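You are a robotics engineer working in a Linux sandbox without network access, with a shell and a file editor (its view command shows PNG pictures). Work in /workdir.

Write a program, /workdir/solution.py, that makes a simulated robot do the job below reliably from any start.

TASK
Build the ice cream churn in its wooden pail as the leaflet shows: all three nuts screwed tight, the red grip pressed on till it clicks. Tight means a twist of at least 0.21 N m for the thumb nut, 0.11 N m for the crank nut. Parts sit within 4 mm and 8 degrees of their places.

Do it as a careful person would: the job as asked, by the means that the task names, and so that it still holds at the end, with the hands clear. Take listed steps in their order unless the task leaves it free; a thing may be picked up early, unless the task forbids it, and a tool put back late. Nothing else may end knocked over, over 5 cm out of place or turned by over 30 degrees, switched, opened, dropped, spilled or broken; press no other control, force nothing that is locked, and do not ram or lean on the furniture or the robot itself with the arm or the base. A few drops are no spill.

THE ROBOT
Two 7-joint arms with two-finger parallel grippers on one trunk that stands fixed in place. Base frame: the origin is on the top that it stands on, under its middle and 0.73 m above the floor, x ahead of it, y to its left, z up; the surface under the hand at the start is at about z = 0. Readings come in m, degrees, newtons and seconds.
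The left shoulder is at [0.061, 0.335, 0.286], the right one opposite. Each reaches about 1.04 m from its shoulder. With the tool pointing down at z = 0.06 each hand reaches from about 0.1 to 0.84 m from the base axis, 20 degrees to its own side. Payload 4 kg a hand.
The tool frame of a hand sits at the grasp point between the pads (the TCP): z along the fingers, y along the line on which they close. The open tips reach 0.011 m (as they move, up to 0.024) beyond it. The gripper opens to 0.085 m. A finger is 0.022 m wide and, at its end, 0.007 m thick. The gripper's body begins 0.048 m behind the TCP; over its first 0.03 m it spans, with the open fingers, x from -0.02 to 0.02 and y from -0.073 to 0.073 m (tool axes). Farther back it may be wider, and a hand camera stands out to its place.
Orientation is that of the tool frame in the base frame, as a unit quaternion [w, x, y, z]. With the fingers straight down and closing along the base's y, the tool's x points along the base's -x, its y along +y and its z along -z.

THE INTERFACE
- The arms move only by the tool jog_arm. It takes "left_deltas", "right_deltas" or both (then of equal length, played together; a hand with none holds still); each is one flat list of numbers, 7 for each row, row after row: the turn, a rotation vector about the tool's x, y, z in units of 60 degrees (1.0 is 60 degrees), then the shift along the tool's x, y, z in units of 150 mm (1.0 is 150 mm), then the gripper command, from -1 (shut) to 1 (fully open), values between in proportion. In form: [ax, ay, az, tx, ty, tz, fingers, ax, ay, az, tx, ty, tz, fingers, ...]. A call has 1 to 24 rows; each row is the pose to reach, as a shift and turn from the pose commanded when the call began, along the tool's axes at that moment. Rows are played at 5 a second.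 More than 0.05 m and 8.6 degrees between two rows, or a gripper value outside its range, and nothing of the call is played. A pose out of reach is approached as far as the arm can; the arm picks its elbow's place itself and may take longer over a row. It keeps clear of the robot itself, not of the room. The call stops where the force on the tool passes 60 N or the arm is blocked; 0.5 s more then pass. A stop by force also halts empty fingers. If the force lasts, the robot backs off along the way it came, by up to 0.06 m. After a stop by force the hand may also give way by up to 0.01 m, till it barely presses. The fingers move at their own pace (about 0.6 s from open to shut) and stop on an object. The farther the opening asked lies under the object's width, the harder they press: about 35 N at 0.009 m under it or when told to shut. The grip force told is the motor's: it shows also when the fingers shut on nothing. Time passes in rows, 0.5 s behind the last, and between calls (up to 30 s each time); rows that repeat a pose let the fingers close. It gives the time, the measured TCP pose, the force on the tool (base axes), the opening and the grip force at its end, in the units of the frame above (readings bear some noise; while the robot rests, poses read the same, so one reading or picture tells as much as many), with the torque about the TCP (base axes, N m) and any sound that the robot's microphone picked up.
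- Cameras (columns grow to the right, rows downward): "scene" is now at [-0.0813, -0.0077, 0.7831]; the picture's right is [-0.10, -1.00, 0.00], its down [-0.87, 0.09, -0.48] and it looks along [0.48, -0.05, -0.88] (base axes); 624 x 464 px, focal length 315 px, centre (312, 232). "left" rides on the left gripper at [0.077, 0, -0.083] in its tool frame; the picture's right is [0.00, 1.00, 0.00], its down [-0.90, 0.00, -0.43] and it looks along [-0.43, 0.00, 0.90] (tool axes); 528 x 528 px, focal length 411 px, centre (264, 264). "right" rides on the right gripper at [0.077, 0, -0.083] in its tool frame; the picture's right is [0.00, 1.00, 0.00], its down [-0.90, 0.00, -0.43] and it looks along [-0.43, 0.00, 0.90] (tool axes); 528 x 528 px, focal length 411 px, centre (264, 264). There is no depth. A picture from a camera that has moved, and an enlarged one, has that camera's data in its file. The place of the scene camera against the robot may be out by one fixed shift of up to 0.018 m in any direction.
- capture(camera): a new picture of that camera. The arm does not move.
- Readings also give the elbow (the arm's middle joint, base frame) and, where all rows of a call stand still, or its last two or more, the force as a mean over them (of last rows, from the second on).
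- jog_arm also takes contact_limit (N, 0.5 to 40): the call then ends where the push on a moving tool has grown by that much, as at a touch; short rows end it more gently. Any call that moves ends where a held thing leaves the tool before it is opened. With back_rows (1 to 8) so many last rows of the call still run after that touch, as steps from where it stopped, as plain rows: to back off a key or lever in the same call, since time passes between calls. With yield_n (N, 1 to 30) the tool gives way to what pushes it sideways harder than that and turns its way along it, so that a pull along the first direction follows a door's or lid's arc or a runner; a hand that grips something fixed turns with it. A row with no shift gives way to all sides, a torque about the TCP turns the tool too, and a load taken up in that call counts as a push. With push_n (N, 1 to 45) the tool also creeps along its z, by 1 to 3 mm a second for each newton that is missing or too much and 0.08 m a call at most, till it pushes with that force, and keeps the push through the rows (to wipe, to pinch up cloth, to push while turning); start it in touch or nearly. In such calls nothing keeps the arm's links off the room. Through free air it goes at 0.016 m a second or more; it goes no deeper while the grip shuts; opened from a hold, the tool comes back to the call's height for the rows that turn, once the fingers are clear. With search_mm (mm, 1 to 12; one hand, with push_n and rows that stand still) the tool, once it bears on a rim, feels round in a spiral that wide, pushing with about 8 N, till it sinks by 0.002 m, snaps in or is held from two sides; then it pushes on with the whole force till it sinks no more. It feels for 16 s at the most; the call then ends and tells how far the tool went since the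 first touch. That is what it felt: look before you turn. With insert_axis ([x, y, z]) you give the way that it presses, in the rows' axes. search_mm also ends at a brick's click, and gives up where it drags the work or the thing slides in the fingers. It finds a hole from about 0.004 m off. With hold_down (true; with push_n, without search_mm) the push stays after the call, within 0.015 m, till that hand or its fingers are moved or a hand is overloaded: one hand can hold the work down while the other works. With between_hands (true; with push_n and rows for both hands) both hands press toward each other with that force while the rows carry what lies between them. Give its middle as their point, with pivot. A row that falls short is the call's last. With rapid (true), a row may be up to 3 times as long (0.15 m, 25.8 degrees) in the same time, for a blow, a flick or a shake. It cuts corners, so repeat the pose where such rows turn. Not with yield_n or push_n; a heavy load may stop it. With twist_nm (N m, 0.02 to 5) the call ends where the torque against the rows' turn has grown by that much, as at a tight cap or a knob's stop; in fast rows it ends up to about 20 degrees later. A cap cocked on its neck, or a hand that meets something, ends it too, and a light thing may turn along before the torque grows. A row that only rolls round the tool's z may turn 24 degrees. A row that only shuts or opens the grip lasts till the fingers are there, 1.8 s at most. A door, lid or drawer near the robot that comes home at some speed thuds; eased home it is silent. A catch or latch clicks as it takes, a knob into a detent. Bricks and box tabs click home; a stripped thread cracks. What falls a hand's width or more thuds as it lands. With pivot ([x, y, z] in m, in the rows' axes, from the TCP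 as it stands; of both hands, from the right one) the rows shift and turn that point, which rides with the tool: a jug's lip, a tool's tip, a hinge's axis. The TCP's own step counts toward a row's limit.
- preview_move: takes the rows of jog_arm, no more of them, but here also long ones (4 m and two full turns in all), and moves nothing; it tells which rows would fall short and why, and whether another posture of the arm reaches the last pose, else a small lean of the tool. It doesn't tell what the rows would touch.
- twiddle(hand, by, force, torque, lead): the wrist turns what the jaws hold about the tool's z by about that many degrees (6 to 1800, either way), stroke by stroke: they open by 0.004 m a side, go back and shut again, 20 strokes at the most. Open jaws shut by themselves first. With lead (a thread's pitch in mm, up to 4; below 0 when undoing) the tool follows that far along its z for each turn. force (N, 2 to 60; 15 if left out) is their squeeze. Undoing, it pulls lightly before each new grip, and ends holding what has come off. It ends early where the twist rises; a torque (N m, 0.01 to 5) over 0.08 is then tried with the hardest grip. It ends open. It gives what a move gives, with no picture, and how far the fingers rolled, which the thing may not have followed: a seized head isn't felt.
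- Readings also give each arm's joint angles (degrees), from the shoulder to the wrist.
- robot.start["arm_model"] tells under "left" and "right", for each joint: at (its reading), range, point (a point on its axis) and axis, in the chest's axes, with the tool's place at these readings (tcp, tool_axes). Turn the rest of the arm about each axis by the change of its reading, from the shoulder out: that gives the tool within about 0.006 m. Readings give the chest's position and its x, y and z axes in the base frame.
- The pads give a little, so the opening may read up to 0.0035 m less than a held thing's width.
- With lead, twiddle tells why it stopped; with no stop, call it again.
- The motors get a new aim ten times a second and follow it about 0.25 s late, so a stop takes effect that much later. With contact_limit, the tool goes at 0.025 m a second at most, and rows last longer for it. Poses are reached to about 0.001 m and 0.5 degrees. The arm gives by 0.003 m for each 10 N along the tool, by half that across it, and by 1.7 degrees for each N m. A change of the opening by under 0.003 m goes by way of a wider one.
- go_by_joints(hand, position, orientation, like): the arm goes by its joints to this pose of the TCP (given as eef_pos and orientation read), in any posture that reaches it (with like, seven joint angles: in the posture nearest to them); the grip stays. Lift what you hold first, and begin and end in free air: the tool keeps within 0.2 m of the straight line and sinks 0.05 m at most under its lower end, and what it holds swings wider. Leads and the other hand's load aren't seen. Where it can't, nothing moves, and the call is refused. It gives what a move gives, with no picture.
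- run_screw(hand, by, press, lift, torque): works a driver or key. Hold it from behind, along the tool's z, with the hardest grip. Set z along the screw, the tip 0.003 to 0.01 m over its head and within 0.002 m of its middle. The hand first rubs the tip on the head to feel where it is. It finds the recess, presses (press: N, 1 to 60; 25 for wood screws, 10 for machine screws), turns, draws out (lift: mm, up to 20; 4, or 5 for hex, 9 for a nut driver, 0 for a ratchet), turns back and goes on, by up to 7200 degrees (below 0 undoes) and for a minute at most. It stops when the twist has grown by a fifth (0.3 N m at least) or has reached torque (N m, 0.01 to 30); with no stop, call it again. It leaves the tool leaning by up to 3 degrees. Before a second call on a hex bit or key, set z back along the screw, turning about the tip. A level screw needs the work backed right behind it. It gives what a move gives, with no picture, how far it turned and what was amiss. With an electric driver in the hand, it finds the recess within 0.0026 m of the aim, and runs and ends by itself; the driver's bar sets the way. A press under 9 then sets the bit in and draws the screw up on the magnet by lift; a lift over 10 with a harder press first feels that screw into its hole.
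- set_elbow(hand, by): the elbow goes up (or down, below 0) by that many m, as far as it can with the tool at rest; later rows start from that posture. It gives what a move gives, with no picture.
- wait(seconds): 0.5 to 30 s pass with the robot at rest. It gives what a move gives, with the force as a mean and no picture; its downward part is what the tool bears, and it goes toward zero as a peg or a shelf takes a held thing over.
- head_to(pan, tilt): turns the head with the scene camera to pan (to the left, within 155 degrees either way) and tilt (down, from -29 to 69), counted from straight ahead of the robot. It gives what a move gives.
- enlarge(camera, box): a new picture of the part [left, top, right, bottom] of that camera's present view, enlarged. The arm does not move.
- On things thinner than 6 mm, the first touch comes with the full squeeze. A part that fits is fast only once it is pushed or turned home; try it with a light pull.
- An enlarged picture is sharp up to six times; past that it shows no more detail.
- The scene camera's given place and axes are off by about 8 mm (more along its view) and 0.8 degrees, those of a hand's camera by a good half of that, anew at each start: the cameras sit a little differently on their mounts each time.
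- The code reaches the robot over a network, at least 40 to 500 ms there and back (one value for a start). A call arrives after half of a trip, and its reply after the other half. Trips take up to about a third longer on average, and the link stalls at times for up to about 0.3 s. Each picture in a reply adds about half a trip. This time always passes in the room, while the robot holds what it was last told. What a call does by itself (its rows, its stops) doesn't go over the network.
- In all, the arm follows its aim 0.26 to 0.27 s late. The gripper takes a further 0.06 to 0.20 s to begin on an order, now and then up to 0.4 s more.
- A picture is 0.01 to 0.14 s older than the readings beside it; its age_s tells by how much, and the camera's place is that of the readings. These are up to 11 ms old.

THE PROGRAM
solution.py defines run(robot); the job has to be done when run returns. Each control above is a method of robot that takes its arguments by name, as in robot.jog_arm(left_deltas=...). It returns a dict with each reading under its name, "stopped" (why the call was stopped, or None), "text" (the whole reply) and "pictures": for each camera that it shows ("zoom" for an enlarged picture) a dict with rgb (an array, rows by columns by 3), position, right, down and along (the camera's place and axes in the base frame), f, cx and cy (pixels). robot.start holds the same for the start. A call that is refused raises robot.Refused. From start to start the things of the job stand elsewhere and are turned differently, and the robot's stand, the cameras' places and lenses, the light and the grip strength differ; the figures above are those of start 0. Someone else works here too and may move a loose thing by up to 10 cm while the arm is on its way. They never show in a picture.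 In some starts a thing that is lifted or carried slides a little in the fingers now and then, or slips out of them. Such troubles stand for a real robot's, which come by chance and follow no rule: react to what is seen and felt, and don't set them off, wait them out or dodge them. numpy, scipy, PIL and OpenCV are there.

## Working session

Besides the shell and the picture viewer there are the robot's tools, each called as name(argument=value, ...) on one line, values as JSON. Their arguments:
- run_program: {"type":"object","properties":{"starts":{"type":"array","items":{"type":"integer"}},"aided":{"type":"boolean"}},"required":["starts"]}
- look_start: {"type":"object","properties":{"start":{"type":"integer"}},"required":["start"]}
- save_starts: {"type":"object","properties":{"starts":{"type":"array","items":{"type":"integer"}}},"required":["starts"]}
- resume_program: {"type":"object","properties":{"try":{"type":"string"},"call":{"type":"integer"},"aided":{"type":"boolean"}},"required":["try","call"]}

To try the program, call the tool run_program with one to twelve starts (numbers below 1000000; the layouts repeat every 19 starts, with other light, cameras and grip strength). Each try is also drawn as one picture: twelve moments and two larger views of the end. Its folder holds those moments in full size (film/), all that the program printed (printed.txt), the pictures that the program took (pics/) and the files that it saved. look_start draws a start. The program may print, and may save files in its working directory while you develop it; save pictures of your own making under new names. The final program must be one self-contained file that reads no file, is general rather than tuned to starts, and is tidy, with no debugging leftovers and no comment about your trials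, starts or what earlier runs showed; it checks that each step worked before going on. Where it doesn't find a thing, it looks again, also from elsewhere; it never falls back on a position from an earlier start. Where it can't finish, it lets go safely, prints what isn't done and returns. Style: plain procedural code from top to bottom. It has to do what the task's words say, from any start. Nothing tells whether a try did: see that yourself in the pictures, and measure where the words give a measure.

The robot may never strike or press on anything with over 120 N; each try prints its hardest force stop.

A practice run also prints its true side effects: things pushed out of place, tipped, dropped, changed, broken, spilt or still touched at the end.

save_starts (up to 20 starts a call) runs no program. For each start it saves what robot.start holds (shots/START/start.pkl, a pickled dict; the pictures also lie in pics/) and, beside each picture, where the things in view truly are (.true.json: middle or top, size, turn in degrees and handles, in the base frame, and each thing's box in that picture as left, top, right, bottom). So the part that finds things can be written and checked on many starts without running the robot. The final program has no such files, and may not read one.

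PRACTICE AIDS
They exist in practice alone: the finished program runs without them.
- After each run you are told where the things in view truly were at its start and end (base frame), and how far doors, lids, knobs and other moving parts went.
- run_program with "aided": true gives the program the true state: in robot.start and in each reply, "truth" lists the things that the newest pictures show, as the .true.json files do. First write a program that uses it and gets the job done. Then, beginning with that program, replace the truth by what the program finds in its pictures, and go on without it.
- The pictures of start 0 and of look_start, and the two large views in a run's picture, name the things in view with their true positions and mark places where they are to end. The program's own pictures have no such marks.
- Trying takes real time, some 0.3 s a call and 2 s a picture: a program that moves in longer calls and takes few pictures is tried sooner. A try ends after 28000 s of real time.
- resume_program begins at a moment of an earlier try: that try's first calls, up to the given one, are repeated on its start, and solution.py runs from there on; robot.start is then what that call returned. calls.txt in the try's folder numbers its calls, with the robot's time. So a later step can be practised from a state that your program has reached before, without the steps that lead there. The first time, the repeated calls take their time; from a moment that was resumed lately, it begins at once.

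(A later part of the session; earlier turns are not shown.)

```bash
cd /workdir && ls && ls src dev && wc -l src/*
```

```text
dev
pics
runs
shots
solution.py
src
start0
view
dev:
__pycache__
base.py
build.py
kin.py
lay.py
meas.py
mont.py
pk.py
t1.py
t2.py
t3.py
t4.py
t5.py
t6.py
t7.py
t8.py
x1.py

src:
a_head.py
b_parts.py
c_geom.py
d_fit.py
e_robot.py
f_move.py
y_debug.py
   77 src/a_head.py
   60 src/b_parts.py
   90 src/c_geom.py
  127 src/d_fit.py
  208 src/e_robot.py
  176 src/f_move.py
   11 src/y_debug.py
  749 total
```

```bash
cd /workdir && cat src/a_head.py src/b_parts.py src/c_geom.py
```

```text
"""Builds the ice cream churn in its pail, step by step as the leaflet shows.

Lengths are in metres and angles in degrees. A pose is a 4 x 4 matrix in the base frame.
"""
import itertools

import cv2
import numpy as np
from scipy.optimize import least_squares
from scipy.spatial.transform import Rotation

# ---------------------------------------------------------------- poses

UP = np.array([0.0, 0.0, 1.0])


def pose(position=(0, 0, 0), yaw=0.0, pitch=0.0, roll=0.0):
    T = np.eye(4)
    T[:3, :3] = Rotation.from_euler("ZYX", [yaw, pitch, roll], degrees=True).as_matrix()
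    T[:3, 3] = position
    return T


def twist(x):
    """The pose made of the shift x[:3] and the rotation vector x[3:] (radians)."""
    T = np.eye(4)
    T[:3, :3] = Rotation.from_rotvec(x[3:6]).as_matrix()
    T[:3, 3] = x[:3]
    return T


def inverse(T):
    return np.linalg.inv(T)


def apply(T, points):
    return np.asarray(points, float) @ T[:3, :3].T + T[:3, 3]


def shifted(T, by):
    out = T.copy()
    out[:3, 3] += by
    return out


def raised(T, height):
    return shifted(T, height * UP)


def norm(v):
    return np.linalg.norm(v, axis=-1)


def wrap(angle, period=360.0):
    return (angle + period / 2) % period - period / 2


def bearing(v):
    return float(np.degrees(np.arctan2(v[1], v[0])))


def yaw_of(T):
    return bearing(T[:3, 0])


def tilt_of(T):
    return float(np.degrees(np.arccos(np.clip(T[2, 2], -1, 1))))


def turn_between(A, B):
    return float(np.degrees(Rotation.from_matrix(A[:3, :3].T @ B[:3, :3]).magnitude()))


def apart(A, B):
    return float(norm(A[:3, 3] - B[:3, 3]))


# ---------------------------------------------------------------- the parts
# Sizes are written in millimetres. A part's frame is at the middle of its foot, z up.
# show names the edges that pictures are expected to have: top, bottom, sides, hole's top, hole's low end.


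def box(x, y, length, width, z0, z1, show="tbs"):
    return dict(kind="box", x=x / 1e3, y=y / 1e3, a=length / 2e3, b=width / 2e3, z0=z0 / 1e3, z1=z1 / 1e3, show=show)


def drum(x, y, across, z0, z1, show="tbs", bore=0.0, top=None):
    return dict(kind="drum", x=x / 1e3, y=y / 1e3, r=across / 2e3, top=(top or across) / 2e3, bore=bore / 2e3,
                z0=z0 / 1e3, z1=z1 / 1e3, show=show)


PAIL = [drum(0, 0, 179.5, 0, 92, "th", bore=162), drum(0, 0, 170, 0, 12, ""), drum(0, 0, 107, 12, 26, "thl", bore=100)]
for side in (-1, 1):
    PAIL += [box(101 * side, 0, 23, 37.3, 0, 149.8), drum(101 * side, 0, 7.8, 149.8, 177, "bs"),
             drum(101 * side, 0, 7.8, 177, 178.3, "t", top=5.8)]
DASHER = [drum(0, 0, 14, 8, 154, "ts"), box(0, 0, 11, 7, 154, 170.5, "sb"), drum(0, 0, 5.6, 170.5, 184.5, "s"),
          drum(0, 0, 5.6, 184.5, 186, "t", top=4), box(0, 0, 10, 90, 0, 8.3),
          box(0, 0, 38, 10, 65, 74, "t"), box(0, 0, 38, 10, 0, 16, "")]
for side in (-1, 1):
    DASHER += [box(31.7 * side, 0, 25.8, 14, 64.5, 74.5), box(31.7 * side, 0, 25.8, 14, 0, 16.5, "ts")]
SHAPES = {
    "pail": PAIL,
    "pack": [box(0, 0, 44.6, 20.6, 0, 90), drum(0, 0, 14, 90, 95)],
    "can": [drum(0, 0, 96.6, 0, 108.3, "tbsh", bore=93), drum(0, 0, 93, 0, 4, "t")],
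    "dasher": DASHER,
    "holder": [box(0, 0, 48, 80, 0, 28.3)],
    "slat": [box(0, 0, 19.7, 4.2, 0, 92)],
    "lid": [drum(0, 0, 106, 0, 11), drum(0, 0, 29.7, 11, 27, "tbsh", bore=15.5)],
    "bridge": [box(0, 0, 240, 37.7, 0, 15), drum(0, 0, 21.4, 15, 15, "t"),
               drum(101, 0, 9.4, 15, 15, "t"), drum(-101, 0, 9.4, 15, 15, "t")],
    "thumb nut": [drum(0, 0, 28.8, 5, 18, "tbsh", bore=9), drum(0, 0, 16, 0, 5, "", bore=9)],
    "bush": [drum(0, 0, 29.9, 12.7, 19, "tbsh", bore=15), drum(0, 0, 18, 0, 12.7, "bs", bore=15)],
    "crank": [box(0, 0, 27.8, 25.7, 0, 15.5), box(43.6, 0, 59.4, 17.5, 0, 9), box(0, 0, 12, 8, 15.5, 15.5, "t"),
              drum(62, 0, 7.9, 9, 45, "bs"), drum(62, 0, 7.9, 45, 46, "t", top=5.5)],
    "crank nut": [drum(0, 0, 26, 0, 18)],
    "grip": [drum(0, 0, 22, 0, 45)],
}


def reach_of_tips(gap):
    """How far the fingertips lie beyond the TCP at this opening."""
    return 0.024 - 0.0572 * (0.9945 - np.sqrt(1 - (gap / 0.1144 - 0.1045) ** 2))


def hand_solids(gap):
    """The gripper and wrist in the tool frame; the pads come first."""
    g, t = gap * 500, reach_of_tips(gap) * 1000
    solids = [box(0, side * (g + 3.5), 22, 7, t - 38, t) for side in (-1, 1)]
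    for side in (-1, 1):
        elbow = 48 - 0.35 * g
        solids += [box(0, side * (g + 11), 22, 8, t - 40, t - 6), box(0, side * (g + 19.5), 36, 33, t - 58, t - 39),
                   box(0, side * (g + 3 + elbow / 2), 38, elbow, -50, t - 58)]
    return solids + [box(0, 0, 40, 128 + 0.6 * g, -104, -48), drum(0, 0, 78, -260, -103),
                     box(-45, 0, 23, 40, -121, -85), box(82, 0, 37, 27, -121, -86), box(50, 0, 30, 12, -128, -104),
                     box(55, 0, 50, 96, -173, -145)]


# ---------------------------------------------------------------- solids: edges, hiding, distance


def edges_of(solids, eye, spacing):
    """Points on the creases and outlines of the solids as seen from eye, with their directions."""
    points, tangents = [np.zeros((0, 3))], [np.zeros((0, 3))]

    def line(a, b):
        a, b = np.array(a, float), np.array(b, float)
        n = int(norm(b - a) / spacing) + 1
        points.append(a + np.outer(0.08 + 0.84 * (np.arange(n) + 0.5) / n, b - a))
        tangents.append(np.tile((b - a) / norm(b - a), (n, 1)))

    def circle(x, y, r, z):
        a = np.linspace(0, 2 * np.pi, 4 * max(4, int(1.6 * r / spacing)), endpoint=False)
        points.append(np.c_[x + r * np.cos(a), y + r * np.sin(a), z + 0 * a])
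        tangents.append(np.c_[-np.sin(a), np.cos(a), 0 * a])

    for s in solids:
        x, y, z0, z1, show = s["x"], s["y"], s["z0"], s["z1"], s["show"]
        if s["kind"] == "box":
            corners = [(x + i * s["a"], y + j * s["b"]) for i, j in ((1, 1), (-1, 1), (-1, -1), (1, -1))]
            for p, q in zip(corners, corners[1:] + corners[:1]):
                for letter, a, b in (("t", (*p, z1), (*q, z1)), ("b", (*p, z0), (*q, z0)), ("s", (*p, z0), (*p, z1))):
                    if letter in show:
                        line(a, b)
            continue
        for letter, r, z in (("t", s["top"], z1), ("b", s["r"], z0), ("h", s["bore"], z1), ("l", s["bore"], z0)):
            if letter in show:
                circle(x, y, r, z)
        away = np.hypot(eye[0] - x, eye[1] - y)
        r_eye = s["r"] + (s["top"] - s["r"]) * (eye[2] - z0) / max(z1 - z0, 1e-9)
        if "s" in show and away > abs(r_eye):
            for side in (-1, 1):
                a = np.arctan2(eye[1] - y, eye[0] - x) + side * np.arccos(r_eye / away)
                line((x + s["r"] * np.cos(a), y + s["r"] * np.sin(a), z0),
                     (x + s["top"] * np.cos(a), y + s["top"] * np.sin(a), z1))
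    return np.vstack(points), np.vstack(tangents)


def hidden_by(solids, points, eye, grow=-0.0002):
    """Which of the points have one of the solids between them and the eye."""
    ray = eye - points
    ray = np.where(np.abs(ray) < 1e-9, 1e-9, ray)
    hidden = np.zeros(len(points), bool)

    def slab(axis, low, high):
        a, b = (low - grow - points[:, axis]) / ray[:, axis], (high + grow - points[:, axis]) / ray[:, axis]
        return np.minimum(a, b), np.maximum(a, b)

    def column(x, y, r):
        px, py = points[:, 0] - x, points[:, 1] - y
        a = ray[:, 0] ** 2 + ray[:, 1] ** 2
        b = (px * ray[:, 0] + py * ray[:, 1]) / a
        root = np.sqrt(np.maximum(b * b - (px * px + py * py - r * r) / a, 0))
        return -b - root, -b + root

    for s in solids:
        if s["z1"] == s["z0"]:
            continue
        if s["kind"] == "box":
            spans = [slab(0, s["x"] - s["a"], s["x"] + s["a"]), slab(1, s["y"] - s["b"], s["y"] + s["b"])]
        else:
            spans = [column(s["x"], s["y"], min(s["r"], s["top"]) + grow)]
        spans.append(slab(2, s["z0"], s["z1"]))
        enter = np.maximum(np.max([span[0] for span in spans], axis=0), 0)
        leave = np.minimum(np.min([span[1] for span in spans], axis=0), 1)
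        through = leave > enter + 1e-7
        if s.get("bore"):
            a, b = column(s["x"], s["y"], s["bore"] - grow)
            through &= (enter < a) | (leave > b)
        hidden |= through
    return hidden


def distance_to(solids, points):
    """How far each point is from the nearest solid; below zero inside one."""
    best = np.full(len(points), np.inf)
    for s in solids:
        dx, dy = np.abs(points[:, 0] - s["x"]), np.abs(points[:, 1] - s["y"])
        dz = np.maximum(s["z0"] - points[:, 2], points[:, 2] - s["z1"])
        if s["kind"] == "box":
            d = np.array([dx - s["a"], dy - s["b"], dz])
        else:
            r = np.hypot(dx, dy)
            d = np.array([np.maximum(r - max(s["r"], s["top"]), s["bore"] - r if s["bore"] else -1.0), dz])
        best = np.minimum(best, np.sqrt((np.maximum(d, 0) ** 2).sum(0)) + np.minimum(d.max(0), 0))
    return best
```

```bash
cd /workdir && cat src/d_fit.py src/e_robot.py
```

```text
# ---------------------------------------------------------------- fitting a shape to the edges in pictures


def project(view, points):
    """Pixel places and depths of points; a pixel's middle is at a whole number."""
    p = (np.asarray(points, float) - view["pose"][:3, 3]) @ view["pose"][:3, :3]
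    depth = np.maximum(p[..., 2], 1e-3)
    return p[..., :2] / depth[..., None] * view["f"] + view["centre"], p[..., 2]


def rays_of(view, pixels):
    p = (np.asarray(pixels, float) - view["centre"]) / view["f"]
    return np.concatenate([p, np.ones(p.shape[:-1] + (1,))], axis=-1) @ view["pose"][:3, :3].T


def on_level(view, pixels, height):
    """Where the rays through the pixels meet a level plane."""
    eye, ray = view["pose"][:3, 3], rays_of(view, pixels)
    return eye + ray * ((height - eye[2]) / np.minimum(ray[..., 2:], -1e-3))


def in_frame(view, pixels, border=2):
    h, w = view["rgb"].shape[:2]
    return (pixels >= border).all(-1) & (pixels[..., 0] < w - 1 - border) & (pixels[..., 1] < h - 1 - border)


def sample(image, pixels):
    flat = np.ascontiguousarray(pixels, np.float32).reshape(-1, 2)
    padded = np.pad(flat, ((0, 1024 - len(flat) % 1024), (0, 0))).reshape(-1, 1024, 2)
    out = cv2.remap(image, padded, None, cv2.INTER_LINEAR, borderMode=cv2.BORDER_REPLICATE)
    return out.reshape((-1,) + image.shape[2:])[:len(flat)].reshape(pixels.shape[:-1] + image.shape[2:])


def smooth(view, blur):
    """The picture with its dark tones lifted, blurred by about that many pixels."""
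    blur = float(min((0.7, 1.2, 2.0, 3.5, 6.0), key=lambda b: abs(np.log(b / blur))))
    if blur not in view["cache"]:
        view["cache"][blur] = cv2.GaussianBlur(np.sqrt(view["rgb"].astype(np.float32) / 255 + 0.02), (0, 0), blur)
    return view["cache"][blur], blur


def unhidden(view, points, blockers):
    """Which points are in the picture and behind neither the fingers nor one of the blockers."""
    pixels, depth = project(view, points)
    keep = in_frame(view, pixels) & (depth > 0.02)
    for solids, T in list(blockers) + view["fingers"]:
        if keep.any():
            back = inverse(T)
            keep[keep] = ~hidden_by(solids, apply(back, points[keep]), apply(back, view["pose"][:3, 3]), 0.0005)
    return keep


def visible_edges(view, solids, T, blockers, spacing):
    """Edge points in the shape's own frame that this view can see, and their directions."""
    eye = apply(inverse(T), view["pose"][:3, 3])
    points, tangents = edges_of(solids, eye, spacing)
    keep = ~hidden_by(solids, points, eye) & unhidden(view, apply(T, points), blockers)
    return points[keep], tangents[keep]


def edge_normals(view, T, points, tangents):
    pixels, depth = project(view, apply(T, points))
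    along = project(view, apply(T, points + 1e-4 * tangents))[0] - pixels
    along /= np.maximum(norm(along), 1e-9)[:, None]
    return pixels, np.c_[-along[:, 1], along[:, 0]], depth / view["f"]


def find_edges(view, pixels, normals, reach):
    """The nearest clear edge across each point, within reach pixels: its offset and its strength."""
    image, blur = smooth(view, max(reach / 6, 0.4 * view["zoom"], 0.7))
    step = max(0.5, reach / 12)
    count = int(np.ceil(reach / step)) + 1
    offsets = np.arange(-count - 1, count + 2) * step
    across = pixels[:, None] + offsets[None, :, None] * normals[:, None]
    along = np.c_[normals[:, 1], -normals[:, 0]][:, None] * 1.5 * blur
    profile = sum(sample(image, across + k * along) for k in (-1, 0, 1)) / 3
    slope = norm(profile[:, 2:] - profile[:, :-2]) / (2 * step) * (blur + 0.5)
    inner, offsets = slope[:, 1:-1], offsets[2:-2]
    peaks = np.where((inner >= slope[:, :-2]) & (inner > slope[:, 2:]), inner, 0)
    best = np.argmax(np.sqrt(peaks) * np.exp(-(offsets / reach) ** 2), axis=1)
    rows = np.arange(len(pixels))
    a, b, c = slope[rows, best], slope[rows, best + 1], slope[rows, best + 2]
    return offsets[best] + step * np.clip(0.5 * (a - c) / np.minimum(a - 2 * b + c, -1e-9), -1, 1), peaks[rows, best]


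CLEAR_EDGE = 0.02
ON_TABLE = (0.02, 0.02, 0, 0, 0, 0.5)


def fit(views, solids, T, free=ON_TABLE, reaches=(0.004, 0.002, 0.001, 0.0005), blockers=(), spacing=0.002):
    """Moves the shape till its edges lie on those in the pictures.

    free gives the expected error of T along and about the shape's own axes (0 where it is known).
    Returns the pose and the share of the visible edge points that an edge in the picture bears out.
    """
    axes = np.flatnonzero(free)
    spread = np.array(free, float)[axes]
    first, moved, support = T, np.zeros(6), 0.0
    for reach in reaches:
        seen = [(view, *visible_edges(view, solids, T, blockers, spacing)) for view in views]
        seen = [entry for entry in seen if len(entry[1]) >= 6]
        if not seen:
            return T, 0.0
        for _ in range(2):
            J, miss, weight, scale = [], [], [], []
            for view, points, tangents in seen:
                pixels, normals, size = edge_normals(view, T, points, tangents)
                span = max(reach / np.median(size), 1.5)
                offset, strength = find_edges(view, pixels, normals, span)
                slopes = [((project(view, apply(T @ twist(1e-5 * np.eye(6)[k]), points))[0] - pixels) * normals).sum(1)
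                          for k in axes]
                J.append(np.array(slopes).T * 1e5 * size[:, None])
                miss.append(offset * size)
                weight.append(np.minimum(strength / CLEAR_EDGE, 1) ** 2)
                scale.append(0.4 * span * size)
            J, miss, weight, scale = np.vstack(J), np.concatenate(miss), np.concatenate(weight), np.concatenate(scale)
            change = np.zeros(len(axes))
            for k in range(8):
                w = weight / scale ** 2 / (1 + ((miss - J @ change) / scale / (3 if k < 2 else 1)) ** 2) ** 2 / 4
                change = np.linalg.solve(J.T @ (J * w[:, None]) + np.diag(spread ** -2.0),
                                         J.T @ (w * miss) - moved[axes] / spread ** 2)
            moved[axes] += change
            T = first @ twist(moved)
            support = float(np.mean(np.sqrt(weight) * (np.abs(miss - J @ change) < 2 * scale)))
    return T, support


# ---------------------------------------------------------------- the robot

HANDS = ("right", "left")
FULL_GAP = 0.0854
POINTING_DOWN = pose(pitch=180)
CAMERA_MOUNT = pose((0.0771, 0, -0.0836), pitch=-25.5) @ pose(yaw=90)
TRUNK = [drum(0, 0, 104, 0, 90), box(-18, 0, 190, 54, 85, 127)]
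POLE = np.array([[-0.244 * (z - 0.09), 0, z, 0.02 if z < 0.72 else 0.11] for z in np.arange(0.1, 0.85, 0.03)])

rig = {}
world = {}


class Trouble(Exception):
    """A step did not work; the caller may look again and repeat it."""


def call(name, **arguments):
    reply = getattr(rig["robot"], name)(**arguments)
    if "left_eef_pos" in reply:
        rig["now"] = reply
    trace(name, arguments, reply)  #DBG
    return reply


def reading(hand, name):
    return np.array(rig["now"][hand + "_" + name], float)


def read_pose(hand):
    w, x, y, z = reading(hand, "orientation")
    T = pose(reading(hand, "eef_pos"))
    T[:3, :3] = Rotation.from_quat([x, y, z, w]).as_matrix()
    return T


def tool(hand):
    """The tool's pose, as the hand's camera last bore it out."""
    return read_pose(hand) @ rig["trim"][hand]


def gap_of(hand):
    return float(reading(hand, "finger_gap"))


def jog(hand, targets, gap=None, step=0.045, turn=8.0, rest=0, **options):
    """Moves the tool in straight lines through the poses; gap is the opening asked of the fingers."""
    if gap is not None:
        rig["gap"][hand] = gap
    fingers = float(np.clip(2 * rig["gap"][hand] / FULL_GAP - 1, -1, 1))
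    way, last = [], tool(hand)
    for target in targets:
        spin = Rotation.from_matrix(last[:3, :3].T @ target[:3, :3]).as_rotvec()
        count = max(1, int(np.ceil(apart(last, target) / step)), int(np.ceil(np.degrees(norm(spin)) / turn)))
        way += [shifted(last @ twist(np.r_[0, 0, 0, spin * k / count]), (target - last)[:3, 3] * k / count)
                for k in range(1, count + 1)]
        last = target
    way += [last] * rest
    origin = tool(hand)
    while True:
        rows = [inverse(origin) @ T for T in way[:24]]
        flat = [float(v) for T in rows for v in
                (*Rotation.from_matrix(T[:3, :3]).as_rotvec(degrees=True) / 60, *T[:3, 3] / 0.15, fingers)]
        reply = call("jog_arm", **{hand + "_deltas": flat}, **options)
        if len(way) <= 24 or reply["stopped"]:
            return reply
        origin, way = way[23], way[24:]


def set_fingers(hand, gap):
    return jog(hand, [tool(hand)], gap)


def learn_arms(start):
    chest = np.array(start["chest position"])
    rig["arm"] = {}
    for hand in HANDS:
        model = start["arm_model"][hand]
        points = np.array(model["point"]) + chest
        shoulder = np.r_[points[0, :2], points[1, 2]]
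        rig["arm"][hand] = dict(shoulder=shoulder, sense=np.sign(model["axis"][0][2]), limits=np.array(model["range"]),
                                lengths=norm(np.diff([points[1], points[3], points[5], model["tcp"] + chest], axis=0)))


def about(axis, angle):
    c, s = np.cos(np.radians(angle)), np.sin(np.radians(angle))
    return np.array([[c, -s, 0], [s, c, 0], [0, 0, 1]] if axis == "z" else [[c, 0, s], [0, 1, 0], [-s, 0, c]])


def zyz_angles(R):
    """The turns about z, y and z that make up R, with the last kept within a quarter turn."""
    last = wrap(np.degrees(np.arctan2(R[2, 1], -R[2, 0])), 180) if np.hypot(R[2, 0], R[2, 1]) > 1e-6 else 0.0
    R = R @ about("z", -last)
    return np.degrees(np.arctan2(-R[0, 1], R[1, 1])), np.degrees(np.arctan2(-R[2, 0], R[2, 2])), last


def forward(hand, q):
    """The tool's pose and the places of shoulder, elbow and wrist at these joint angles."""
    arm = rig["arm"][hand]
    k = arm["sense"]
    R, joints = about("z", k * q[0]), [arm["shoulder"]]
    for length, bend, roll in zip(arm["lengths"], q[1::2], q[2::2]):
        R = R @ about("y", bend) @ about("z", -k * roll)
        joints.append(joints[-1] + length * R[:, 2])
    T = np.eye(4)
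    T[:3, :3], T[:3, 3] = R @ about("z", 180), joints[3]
    return T, np.array(joints[:3])


def joints_for(hand, T, swivel=0.0):
    """Joint angles that reach T with the elbow up, swung out by swivel; None if there are none."""
    arm = rig["arm"][hand]
    upper, fore, wrist_to_tcp = arm["lengths"]
    line = T[:3, 3] - wrist_to_tcp * T[:3, 2] - arm["shoulder"]
    span = norm(line)
    if not upper - fore < span < upper + fore:
        return None
    bend = np.degrees(np.arccos((span ** 2 - upper ** 2 - fore ** 2) / (2 * upper * fore)))
    lift = np.degrees(np.arccos((span ** 2 + upper ** 2 - fore ** 2) / (2 * upper * span)))
    R = (about("z", bearing(line)) @ about("y", np.degrees(np.arccos(line[2] / span))) @ about("z", swivel)
         @ about("y", -lift))
    a1, a2, a3 = zyz_angles(R)
    a7, a6, a5 = zyz_angles(((R @ about("y", bend)).T @ T[:3, :3] @ about("z", 180)).T)
    k = arm["sense"]
    return np.array([k * a1, a2, -k * a3, bend, k * a5, -a6, k * a7])


def joint_room(hand, q):
    """How many degrees the tightest joint is from the end of its travel."""
    limits = rig["arm"][hand]["limits"] + np.array([[0, 0]] * 3 + [[10, 0]] + [[0, 0]] * 3)
    return float(min((q - limits[:, 0]).min(), (limits[:, 1] - q).min()))


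def arm_balls(hand, q):
    """Balls (x, y, z, radius) that cover the upper arm, the forearm and the wrist."""
    T, (shoulder, elbow, wrist) = forward(hand, q)
    links = ((shoulder, elbow, 9, 0.06), (elbow, wrist, 8, 0.052), (wrist, T[:3, 3] - 0.24 * T[:3, 2], 2, 0.045))
    return np.vstack([np.c_[np.linspace(a, b, n), np.full(n, r)] for a, b, n, r in links])


def column_of(hand):
    x, y, z = rig["arm"][hand]["shoulder"] * 1000
    return [drum(x, y, 98, 0, z), drum(x, y, 140, z - 55, z + 50)]


def other(hand):
    return HANDS[1 - HANDS.index(hand)]


# ---------------------------------------------------------------- pictures


def camera_pose(picture):
    u, _, vt = np.linalg.svd(np.c_[picture["right"], picture["down"], picture["along"]])
    T = pose(picture["position"])
    T[:3, :3] = u @ vt
    return T


def take(camera, window=None):
    """A new picture, or an enlarged part of one, with its camera's true pose."""
    if window is None:
        picture = call("capture", camera=camera)["pictures"][camera]
    else:
        picture = call("enlarge", camera=camera, box=[int(v) for v in window])["pictures"]["zoom"]
    given = camera_pose(picture)
    view = dict(camera=camera, rgb=np.asarray(picture["rgb"], np.uint8), given=given, pose=given @ rig["mount"][camera],
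                f=picture["f"], centre=np.array([picture["cx"], picture["cy"]]) - 0.5, cache={}, fingers=[],
                zoom=picture["f"] / rig["lens"][camera]["f"])
    if camera in HANDS:
        view["tool"] = given @ inverse(CAMERA_MOUNT)
        view["fingers"] = [(hand_solids(gap_of(camera))[:9], view["tool"])]
        rig["trim"][camera] = inverse(read_pose(camera)) @ view["tool"]
    keep_view(view)  #DBG
    return view


def eye_of(hand, T):
    """The view, without a picture, that the hand's camera has with the tool at T."""
    return dict(rig["lens"][hand], pose=T @ CAMERA_MOUNT @ rig["mount"][hand], fingers=[])


def take_close(hand, points):
    """A picture of the hand's camera, enlarged as far as it keeps these points in."""
    eye = eye_of(hand, tool(hand))
    pixels = project(eye, points)[0]
    full = eye["rgb"].shape[0]
    low, high = np.clip(pixels.min(0) - 6, 0, full), np.clip(pixels.max(0) + 6, 0, full)
    size = int(max((high - low).max(), full / 4))
    if size > 0.85 * full:
        return take(hand)
    corner = np.clip((low + high - size) // 2, 0, full - size)
    return take(hand, [*corner, *(corner + size)])


def connect(robot):
    start = robot.start
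    rig.clear()
    rig.update(robot=robot, now=start, gap={}, trim={}, mount={}, lens={}, held={})
    for camera, picture in start["pictures"].items():
        rig["lens"][camera] = dict(f=picture["f"], centre=np.array([picture["cx"], picture["cy"]]) - 0.5,
                                   rgb=np.asarray(picture["rgb"]))
        rig["mount"][camera] = np.eye(4)
    for hand in HANDS:
        rig["gap"][hand], rig["trim"][hand], rig["held"][hand] = FULL_GAP, np.eye(4), None
    learn_arms(start)
```

```bash
cd /workdir && cat src/f_move.py src/y_debug.py dev/x1.py dev/build.py
```

```text
# ---------------------------------------------------------------- keeping clear of things


def skin_of(solids, spacing=0.004):
    """Points along all edges of the solids, with further rings up the round ones."""
    whole = [dict(s, show="tbsh" if s.get("bore") else "tbs") for s in solids if s["z1"] > s["z0"]]
    rings = [dict(s, z1=z, show="t") for s in whole if s["kind"] == "drum" for z in np.arange(s["z0"], s["z1"], 0.012)[1:]]
    return edges_of(whole + rings, np.array([9.0, 0, 0]), spacing)[0]


def new_thing(kind, T, state="loose"):
    solids = SHAPES[kind]
    skin = skin_of(solids, 0.004 if state != "fixed" else 0.03)
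    middle = (skin.min(0) + skin.max(0)) / 2
    return dict(kind=kind, T=T, state=state, solids=solids, skin=skin, middle=middle, size=norm(skin - middle).max())


def things(kind=None, state=None):
    return [t for t in world["things"] if kind in (None, t["kind"]) and state in (None, t["state"])]


def middle_of(thing):
    return apply(thing["T"], thing["middle"])


def standing(*but):
    """All things that no hand carries, but for those named."""
    return [t for t in world["things"] if t["state"] != "held" and not any(t is b for b in but)]


def hand_shape(gap):
    key = round(gap, 3)
    if key not in rig.setdefault("shapes", {}):
        solids = hand_solids(key)
        rig["shapes"][key] = solids, np.vstack([skin_of(solids[:4], 0.005), skin_of(solids[4:], 0.014)])
    return rig["shapes"][key]


def room_of(solids, skin, T, others, limit):
    """How far a shape at T stays from the other things and from clutter, up to limit."""
    points = apply(T, skin)
    low, high = points.min(0) - limit, points.max(0) + limit
    room, near = limit, [world["clutter"]]
    for thing in others:
        middle = middle_of(thing)
        if norm(np.clip(middle, low, high) - middle) < thing["size"]:
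            close = points[norm(points - middle) < thing["size"] + limit]
            if len(close):
                room = min(room, distance_to(thing["solids"], apply(inverse(thing["T"]), close)).min())
                near.append(apply(thing["T"], thing["skin"]))
    near = np.vstack(near)
    near = near[((near > low) & (near < high)).all(1)]
    return min(room, distance_to(solids, apply(inverse(T), near)).min()) if len(near) else room


def hand_room(T, gap, others, limit=0.02):
    solids, skin = hand_shape(gap)
    return min(room_of(solids, skin, T, others, limit), apply(T, skin)[:, 2].min() + 0.004)


def arm_room(hand, q, gap):
    """How far the arm and its hand stay from the rest of the robot, and the arm from all things."""
    balls, T = arm_balls(hand, q), forward(hand, q)[0]
    skin = apply(T, hand_shape(gap)[1][::3])
    whole = np.vstack([balls, np.c_[skin, np.zeros(len(skin))]])
    q_other = reading(other(hand), "joint angles")
    far_hand = apply(forward(other(hand), q_other)[0], [(0, 0, -0.03), (0.02, 0, -0.09), (0.02, 0, -0.16)])
    rest = np.vstack([POLE, arm_balls(other(hand), q_other), np.c_[far_hand, (0.06, 0.085, 0.07)]])
    rooms = [(norm(whole[:, None, :3] - rest[:, :3]) - whole[:, 3:] - rest[:, 3]).min(),
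             (distance_to(TRUNK + column_of(other(hand)), whole[:, :3]) - whole[:, 3]).min(),
             distance_to(column_of(hand), skin).min(),
             (norm(skin[:, None] - balls[:7, :3]) - balls[:7, 3]).min()]
    rooms += [(distance_to(t["solids"], apply(inverse(t["T"]), balls[2:, :3])) - balls[2:, 3]).min()
              for t in standing() if t["size"] > 0.06]
    return min(rooms)


def posture_for(hand, poses, gap):
    """The easiest swivel of the elbow with which the arm takes all these poses, and its cost; or None."""
    for swivel in (0, -25, 25, -50, 50):
        qs = [joints_for(hand, T, swivel) for T in poses]
        if any(q is None for q in qs):
            return None
        slack = min(joint_room(hand, q) for q in qs)
        if slack > 3 and np.ptp(qs, axis=0).max() < 120:
            room = min(arm_room(hand, q, gap) for q in qs)
            if room > 0.008:
                return swivel, abs(swivel) / 25 + max(0, 15 - slack) / 6 + max(0, 0.04 - room) * 40
    return None


# ---------------------------------------------------------------- going from place to place

FOLDED = (0.28, 0.48)
PARKING = {"right": (-110, -80, -50), "left": (20, 0, -20, -40, -60)}


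def sweep_is_clear(hand, a, b):
    """Whether arm, hand and load stay clear while the joints run evenly from a to b."""
    held, others = rig["held"][hand], standing()
    gap = max(gap_of(hand), rig["gap"][hand])
    steps = np.linspace(a, b, 2 + int(np.abs(b - a)[:6].max() / 3 + abs(b - a)[6] / 20))
    least = None
    for q in steps:
        T = forward(hand, q)[0]
        rooms = [arm_room(hand, q, gap) + 0.012, hand_room(T, gap, others)]
        if held:
            at = T @ held["in_hand"]
            load = apply(at, held["skin"][::3])
            rooms += [room_of(held["solids"], held["skin"], at, others, 0.02), load[:, 2].min(),
                      distance_to(TRUNK + column_of("left") + column_of("right"), load).min()]
        least = np.minimum(rooms, 0.017) - 0.002 if least is None else least
        if (np.array(rooms) < least).any():
            return False
    return True


def folded_pose(hand, direction, radius=FOLDED[0], height=FOLDED[1], roll=0.0):
    x, y, _ = rig["arm"][hand]["shoulder"]
    T = pose((x, y, height), direction) @ pose((radius, 0, 0))
    return T @ pose(yaw=180 + roll) @ POINTING_DOWN


def route_to(hand, T, swivel):
    """Joint angles to pass through on a clear way to T: direct, over the top, or drawn in."""
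    here, goal = reading(hand, "joint angles"), joints_for(hand, T, swivel)
    if goal is None:
        return None
    start, shoulder = tool(hand), rig["arm"][hand]["shoulder"]
    routes = [[]]
    for more in (0.0, 0.06, 0.14):
        top = max(start[2, 3], T[2, 3]) + more
        a, b = joints_for(hand, raised(start, top - start[2, 3])), joints_for(hand, raised(T, top - T[2, 3]), swivel)
        routes += [[a], [b], [a, b]]
    for height in (0.4, FOLDED[1]):
        a, b = (joints_for(hand, folded_pose(hand, bearing(P[:3, 3] - shoulder), height=height)) for P in (start, T))
        a[6], b[6] = here[6], goal[6]
        routes += [[(a + b) / 2], [a, b]]
    for route in routes:
        if all(q is not None and joint_room(hand, q) > 1 for q in route):
            stops = [here] + route + [goal]
            if all(sweep_is_clear(hand, a, b) for a, b in zip(stops, stops[1:])):
                return stops
    return None


def go_by_joints(hand, T, q):
    x, y, z, w = Rotation.from_matrix(T[:3, :3]).as_quat()
    try:
        return call("go_by_joints", hand=hand, position=T[:3, 3].tolist(), orientation=[w, x, y, z], like=q.tolist())
    except rig["robot"].Refused as refusal:
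        raise Trouble(f"the {hand} arm cannot go there: {refusal}")


def travel(hand, T, swivel=0):
    """Takes the hand through free air to T and leaves the arm in its usual posture."""
    stops = route_to(hand, T, swivel)
    if stops is None:
        raise Trouble(f"no clear way for the {hand} hand")
    for a, b in zip(stops, stops[1:]):
        legs = np.linspace(a, b, 2 + int(np.abs(b - a)[:6].max() / 75))
        for a, b in zip(legs, legs[1:]):
            way = [forward(hand, q)[0] for q in np.linspace(a, b, 400)]
            marks = [tool(hand)]
            for P in way[5:-1]:
                if apart(P, marks[-1]) > 0.04 or turn_between(P, marks[-1]) > 7.3:
                    marks.append(P)
            if np.abs(a - b)[[2, 4]].max() < 30 and not TEST.get("slow"):
                reply = jog(hand, marks[1:] + way[-1:])
            say("leg", hand, a.round(), b.round(), reading(hand, "joint angles").round())  #DBG
            if np.abs(reading(hand, "joint angles") - b).max() > 20 or apart(tool(hand), way[-1]) > 0.004:
                reply = go_by_joints(hand, way[-1], b)
            if reply["stopped"]:
                raise Trouble(f"the {hand} arm was stopped on its way: {reply['stopped']}")


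import pickle, time  #DBG
TEST = {}  #DBG
np.set_printoptions(precision=4, suppress=True, linewidth=200)  #DBG
def say(*a): print(f"[{rig.get('n', 0)} {rig['now']['time']:.0f}s]", *a, flush=True)  #DBG
def trace(name, arguments, reply):  #DBG
    rig['n'] = rig.get('n', 0) + 1  #DBG
    extra = [l for l in reply['text'].split('\n') if not l.startswith(('left_', 'right_', 'chest', 'head pan', 'time:', 'taken', 'left joints', 'right joints')) and 'cx and cy' not in l]  #DBG
    if extra or reply['stopped']: say('   <', name, {k: v for k, v in arguments.items() if 'deltas' not in k and k not in ('like', 'orientation', 'position')}, ' | '.join(extra)[:400])  #DBG
def keep_view(view):  #DBG
    view['n'] = rig['n']  #DBG
    with open(f"v{rig['n']:04d}.pkl", 'wb') as f: pickle.dump(dict(view, cache={}, rgb=cv2.imencode('.jpg', view['rgb'], [1, 97])[1] if TEST.get('jpg', 1) else view['rgb'], now={k: v for k, v in rig['now'].items() if k != 'pictures'}), f)  #DBG
def run(robot):
    connect(robot); world.update(things=[],clutter=np.zeros((0,3))); TEST['jpg']=0
    t0=time.time()
    for hand in HANDS:
        T=tool(hand)
        jog(hand,[raised(T,max(0,0.40-T[2,3]))])
    for hand,d in (('left',None),('right',-110)):
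        T=tool(hand); q=reading(hand,'joint angles')
        d=bearing(T[:3,3]-rig['arm'][hand]['shoulder']) if d is None else d
        travel(hand,folded_pose(hand,d,roll=0))
    say('folded',time.time()-t0)
    for pan in (15,-45):
        call('head_to',pan=pan,tilt=55); take('scene')
    say('done',time.time()-t0, time.strftime('%X'))
"""build.py [extra.py] : debug build (extra replaces z_run); build.py final : stripped build"""
import sys,glob
arg=sys.argv[1] if len(sys.argv)>1 else None
fs=sorted(glob.glob('/workdir/src/*.py'))
txt=''.join(open(f).read() for f in fs)
if arg=='final':
    txt='\n'.join(l for l in txt.split('\n') if not l.rstrip().endswith('#DBG')).rstrip()+'\n'
elif arg: txt+='\n\n'+open(arg).read()
open('/workdir/solution.py','w').write(txt)
compile(txt,'solution.py','exec'); print(len(txt.split('\n')),'lines')
```

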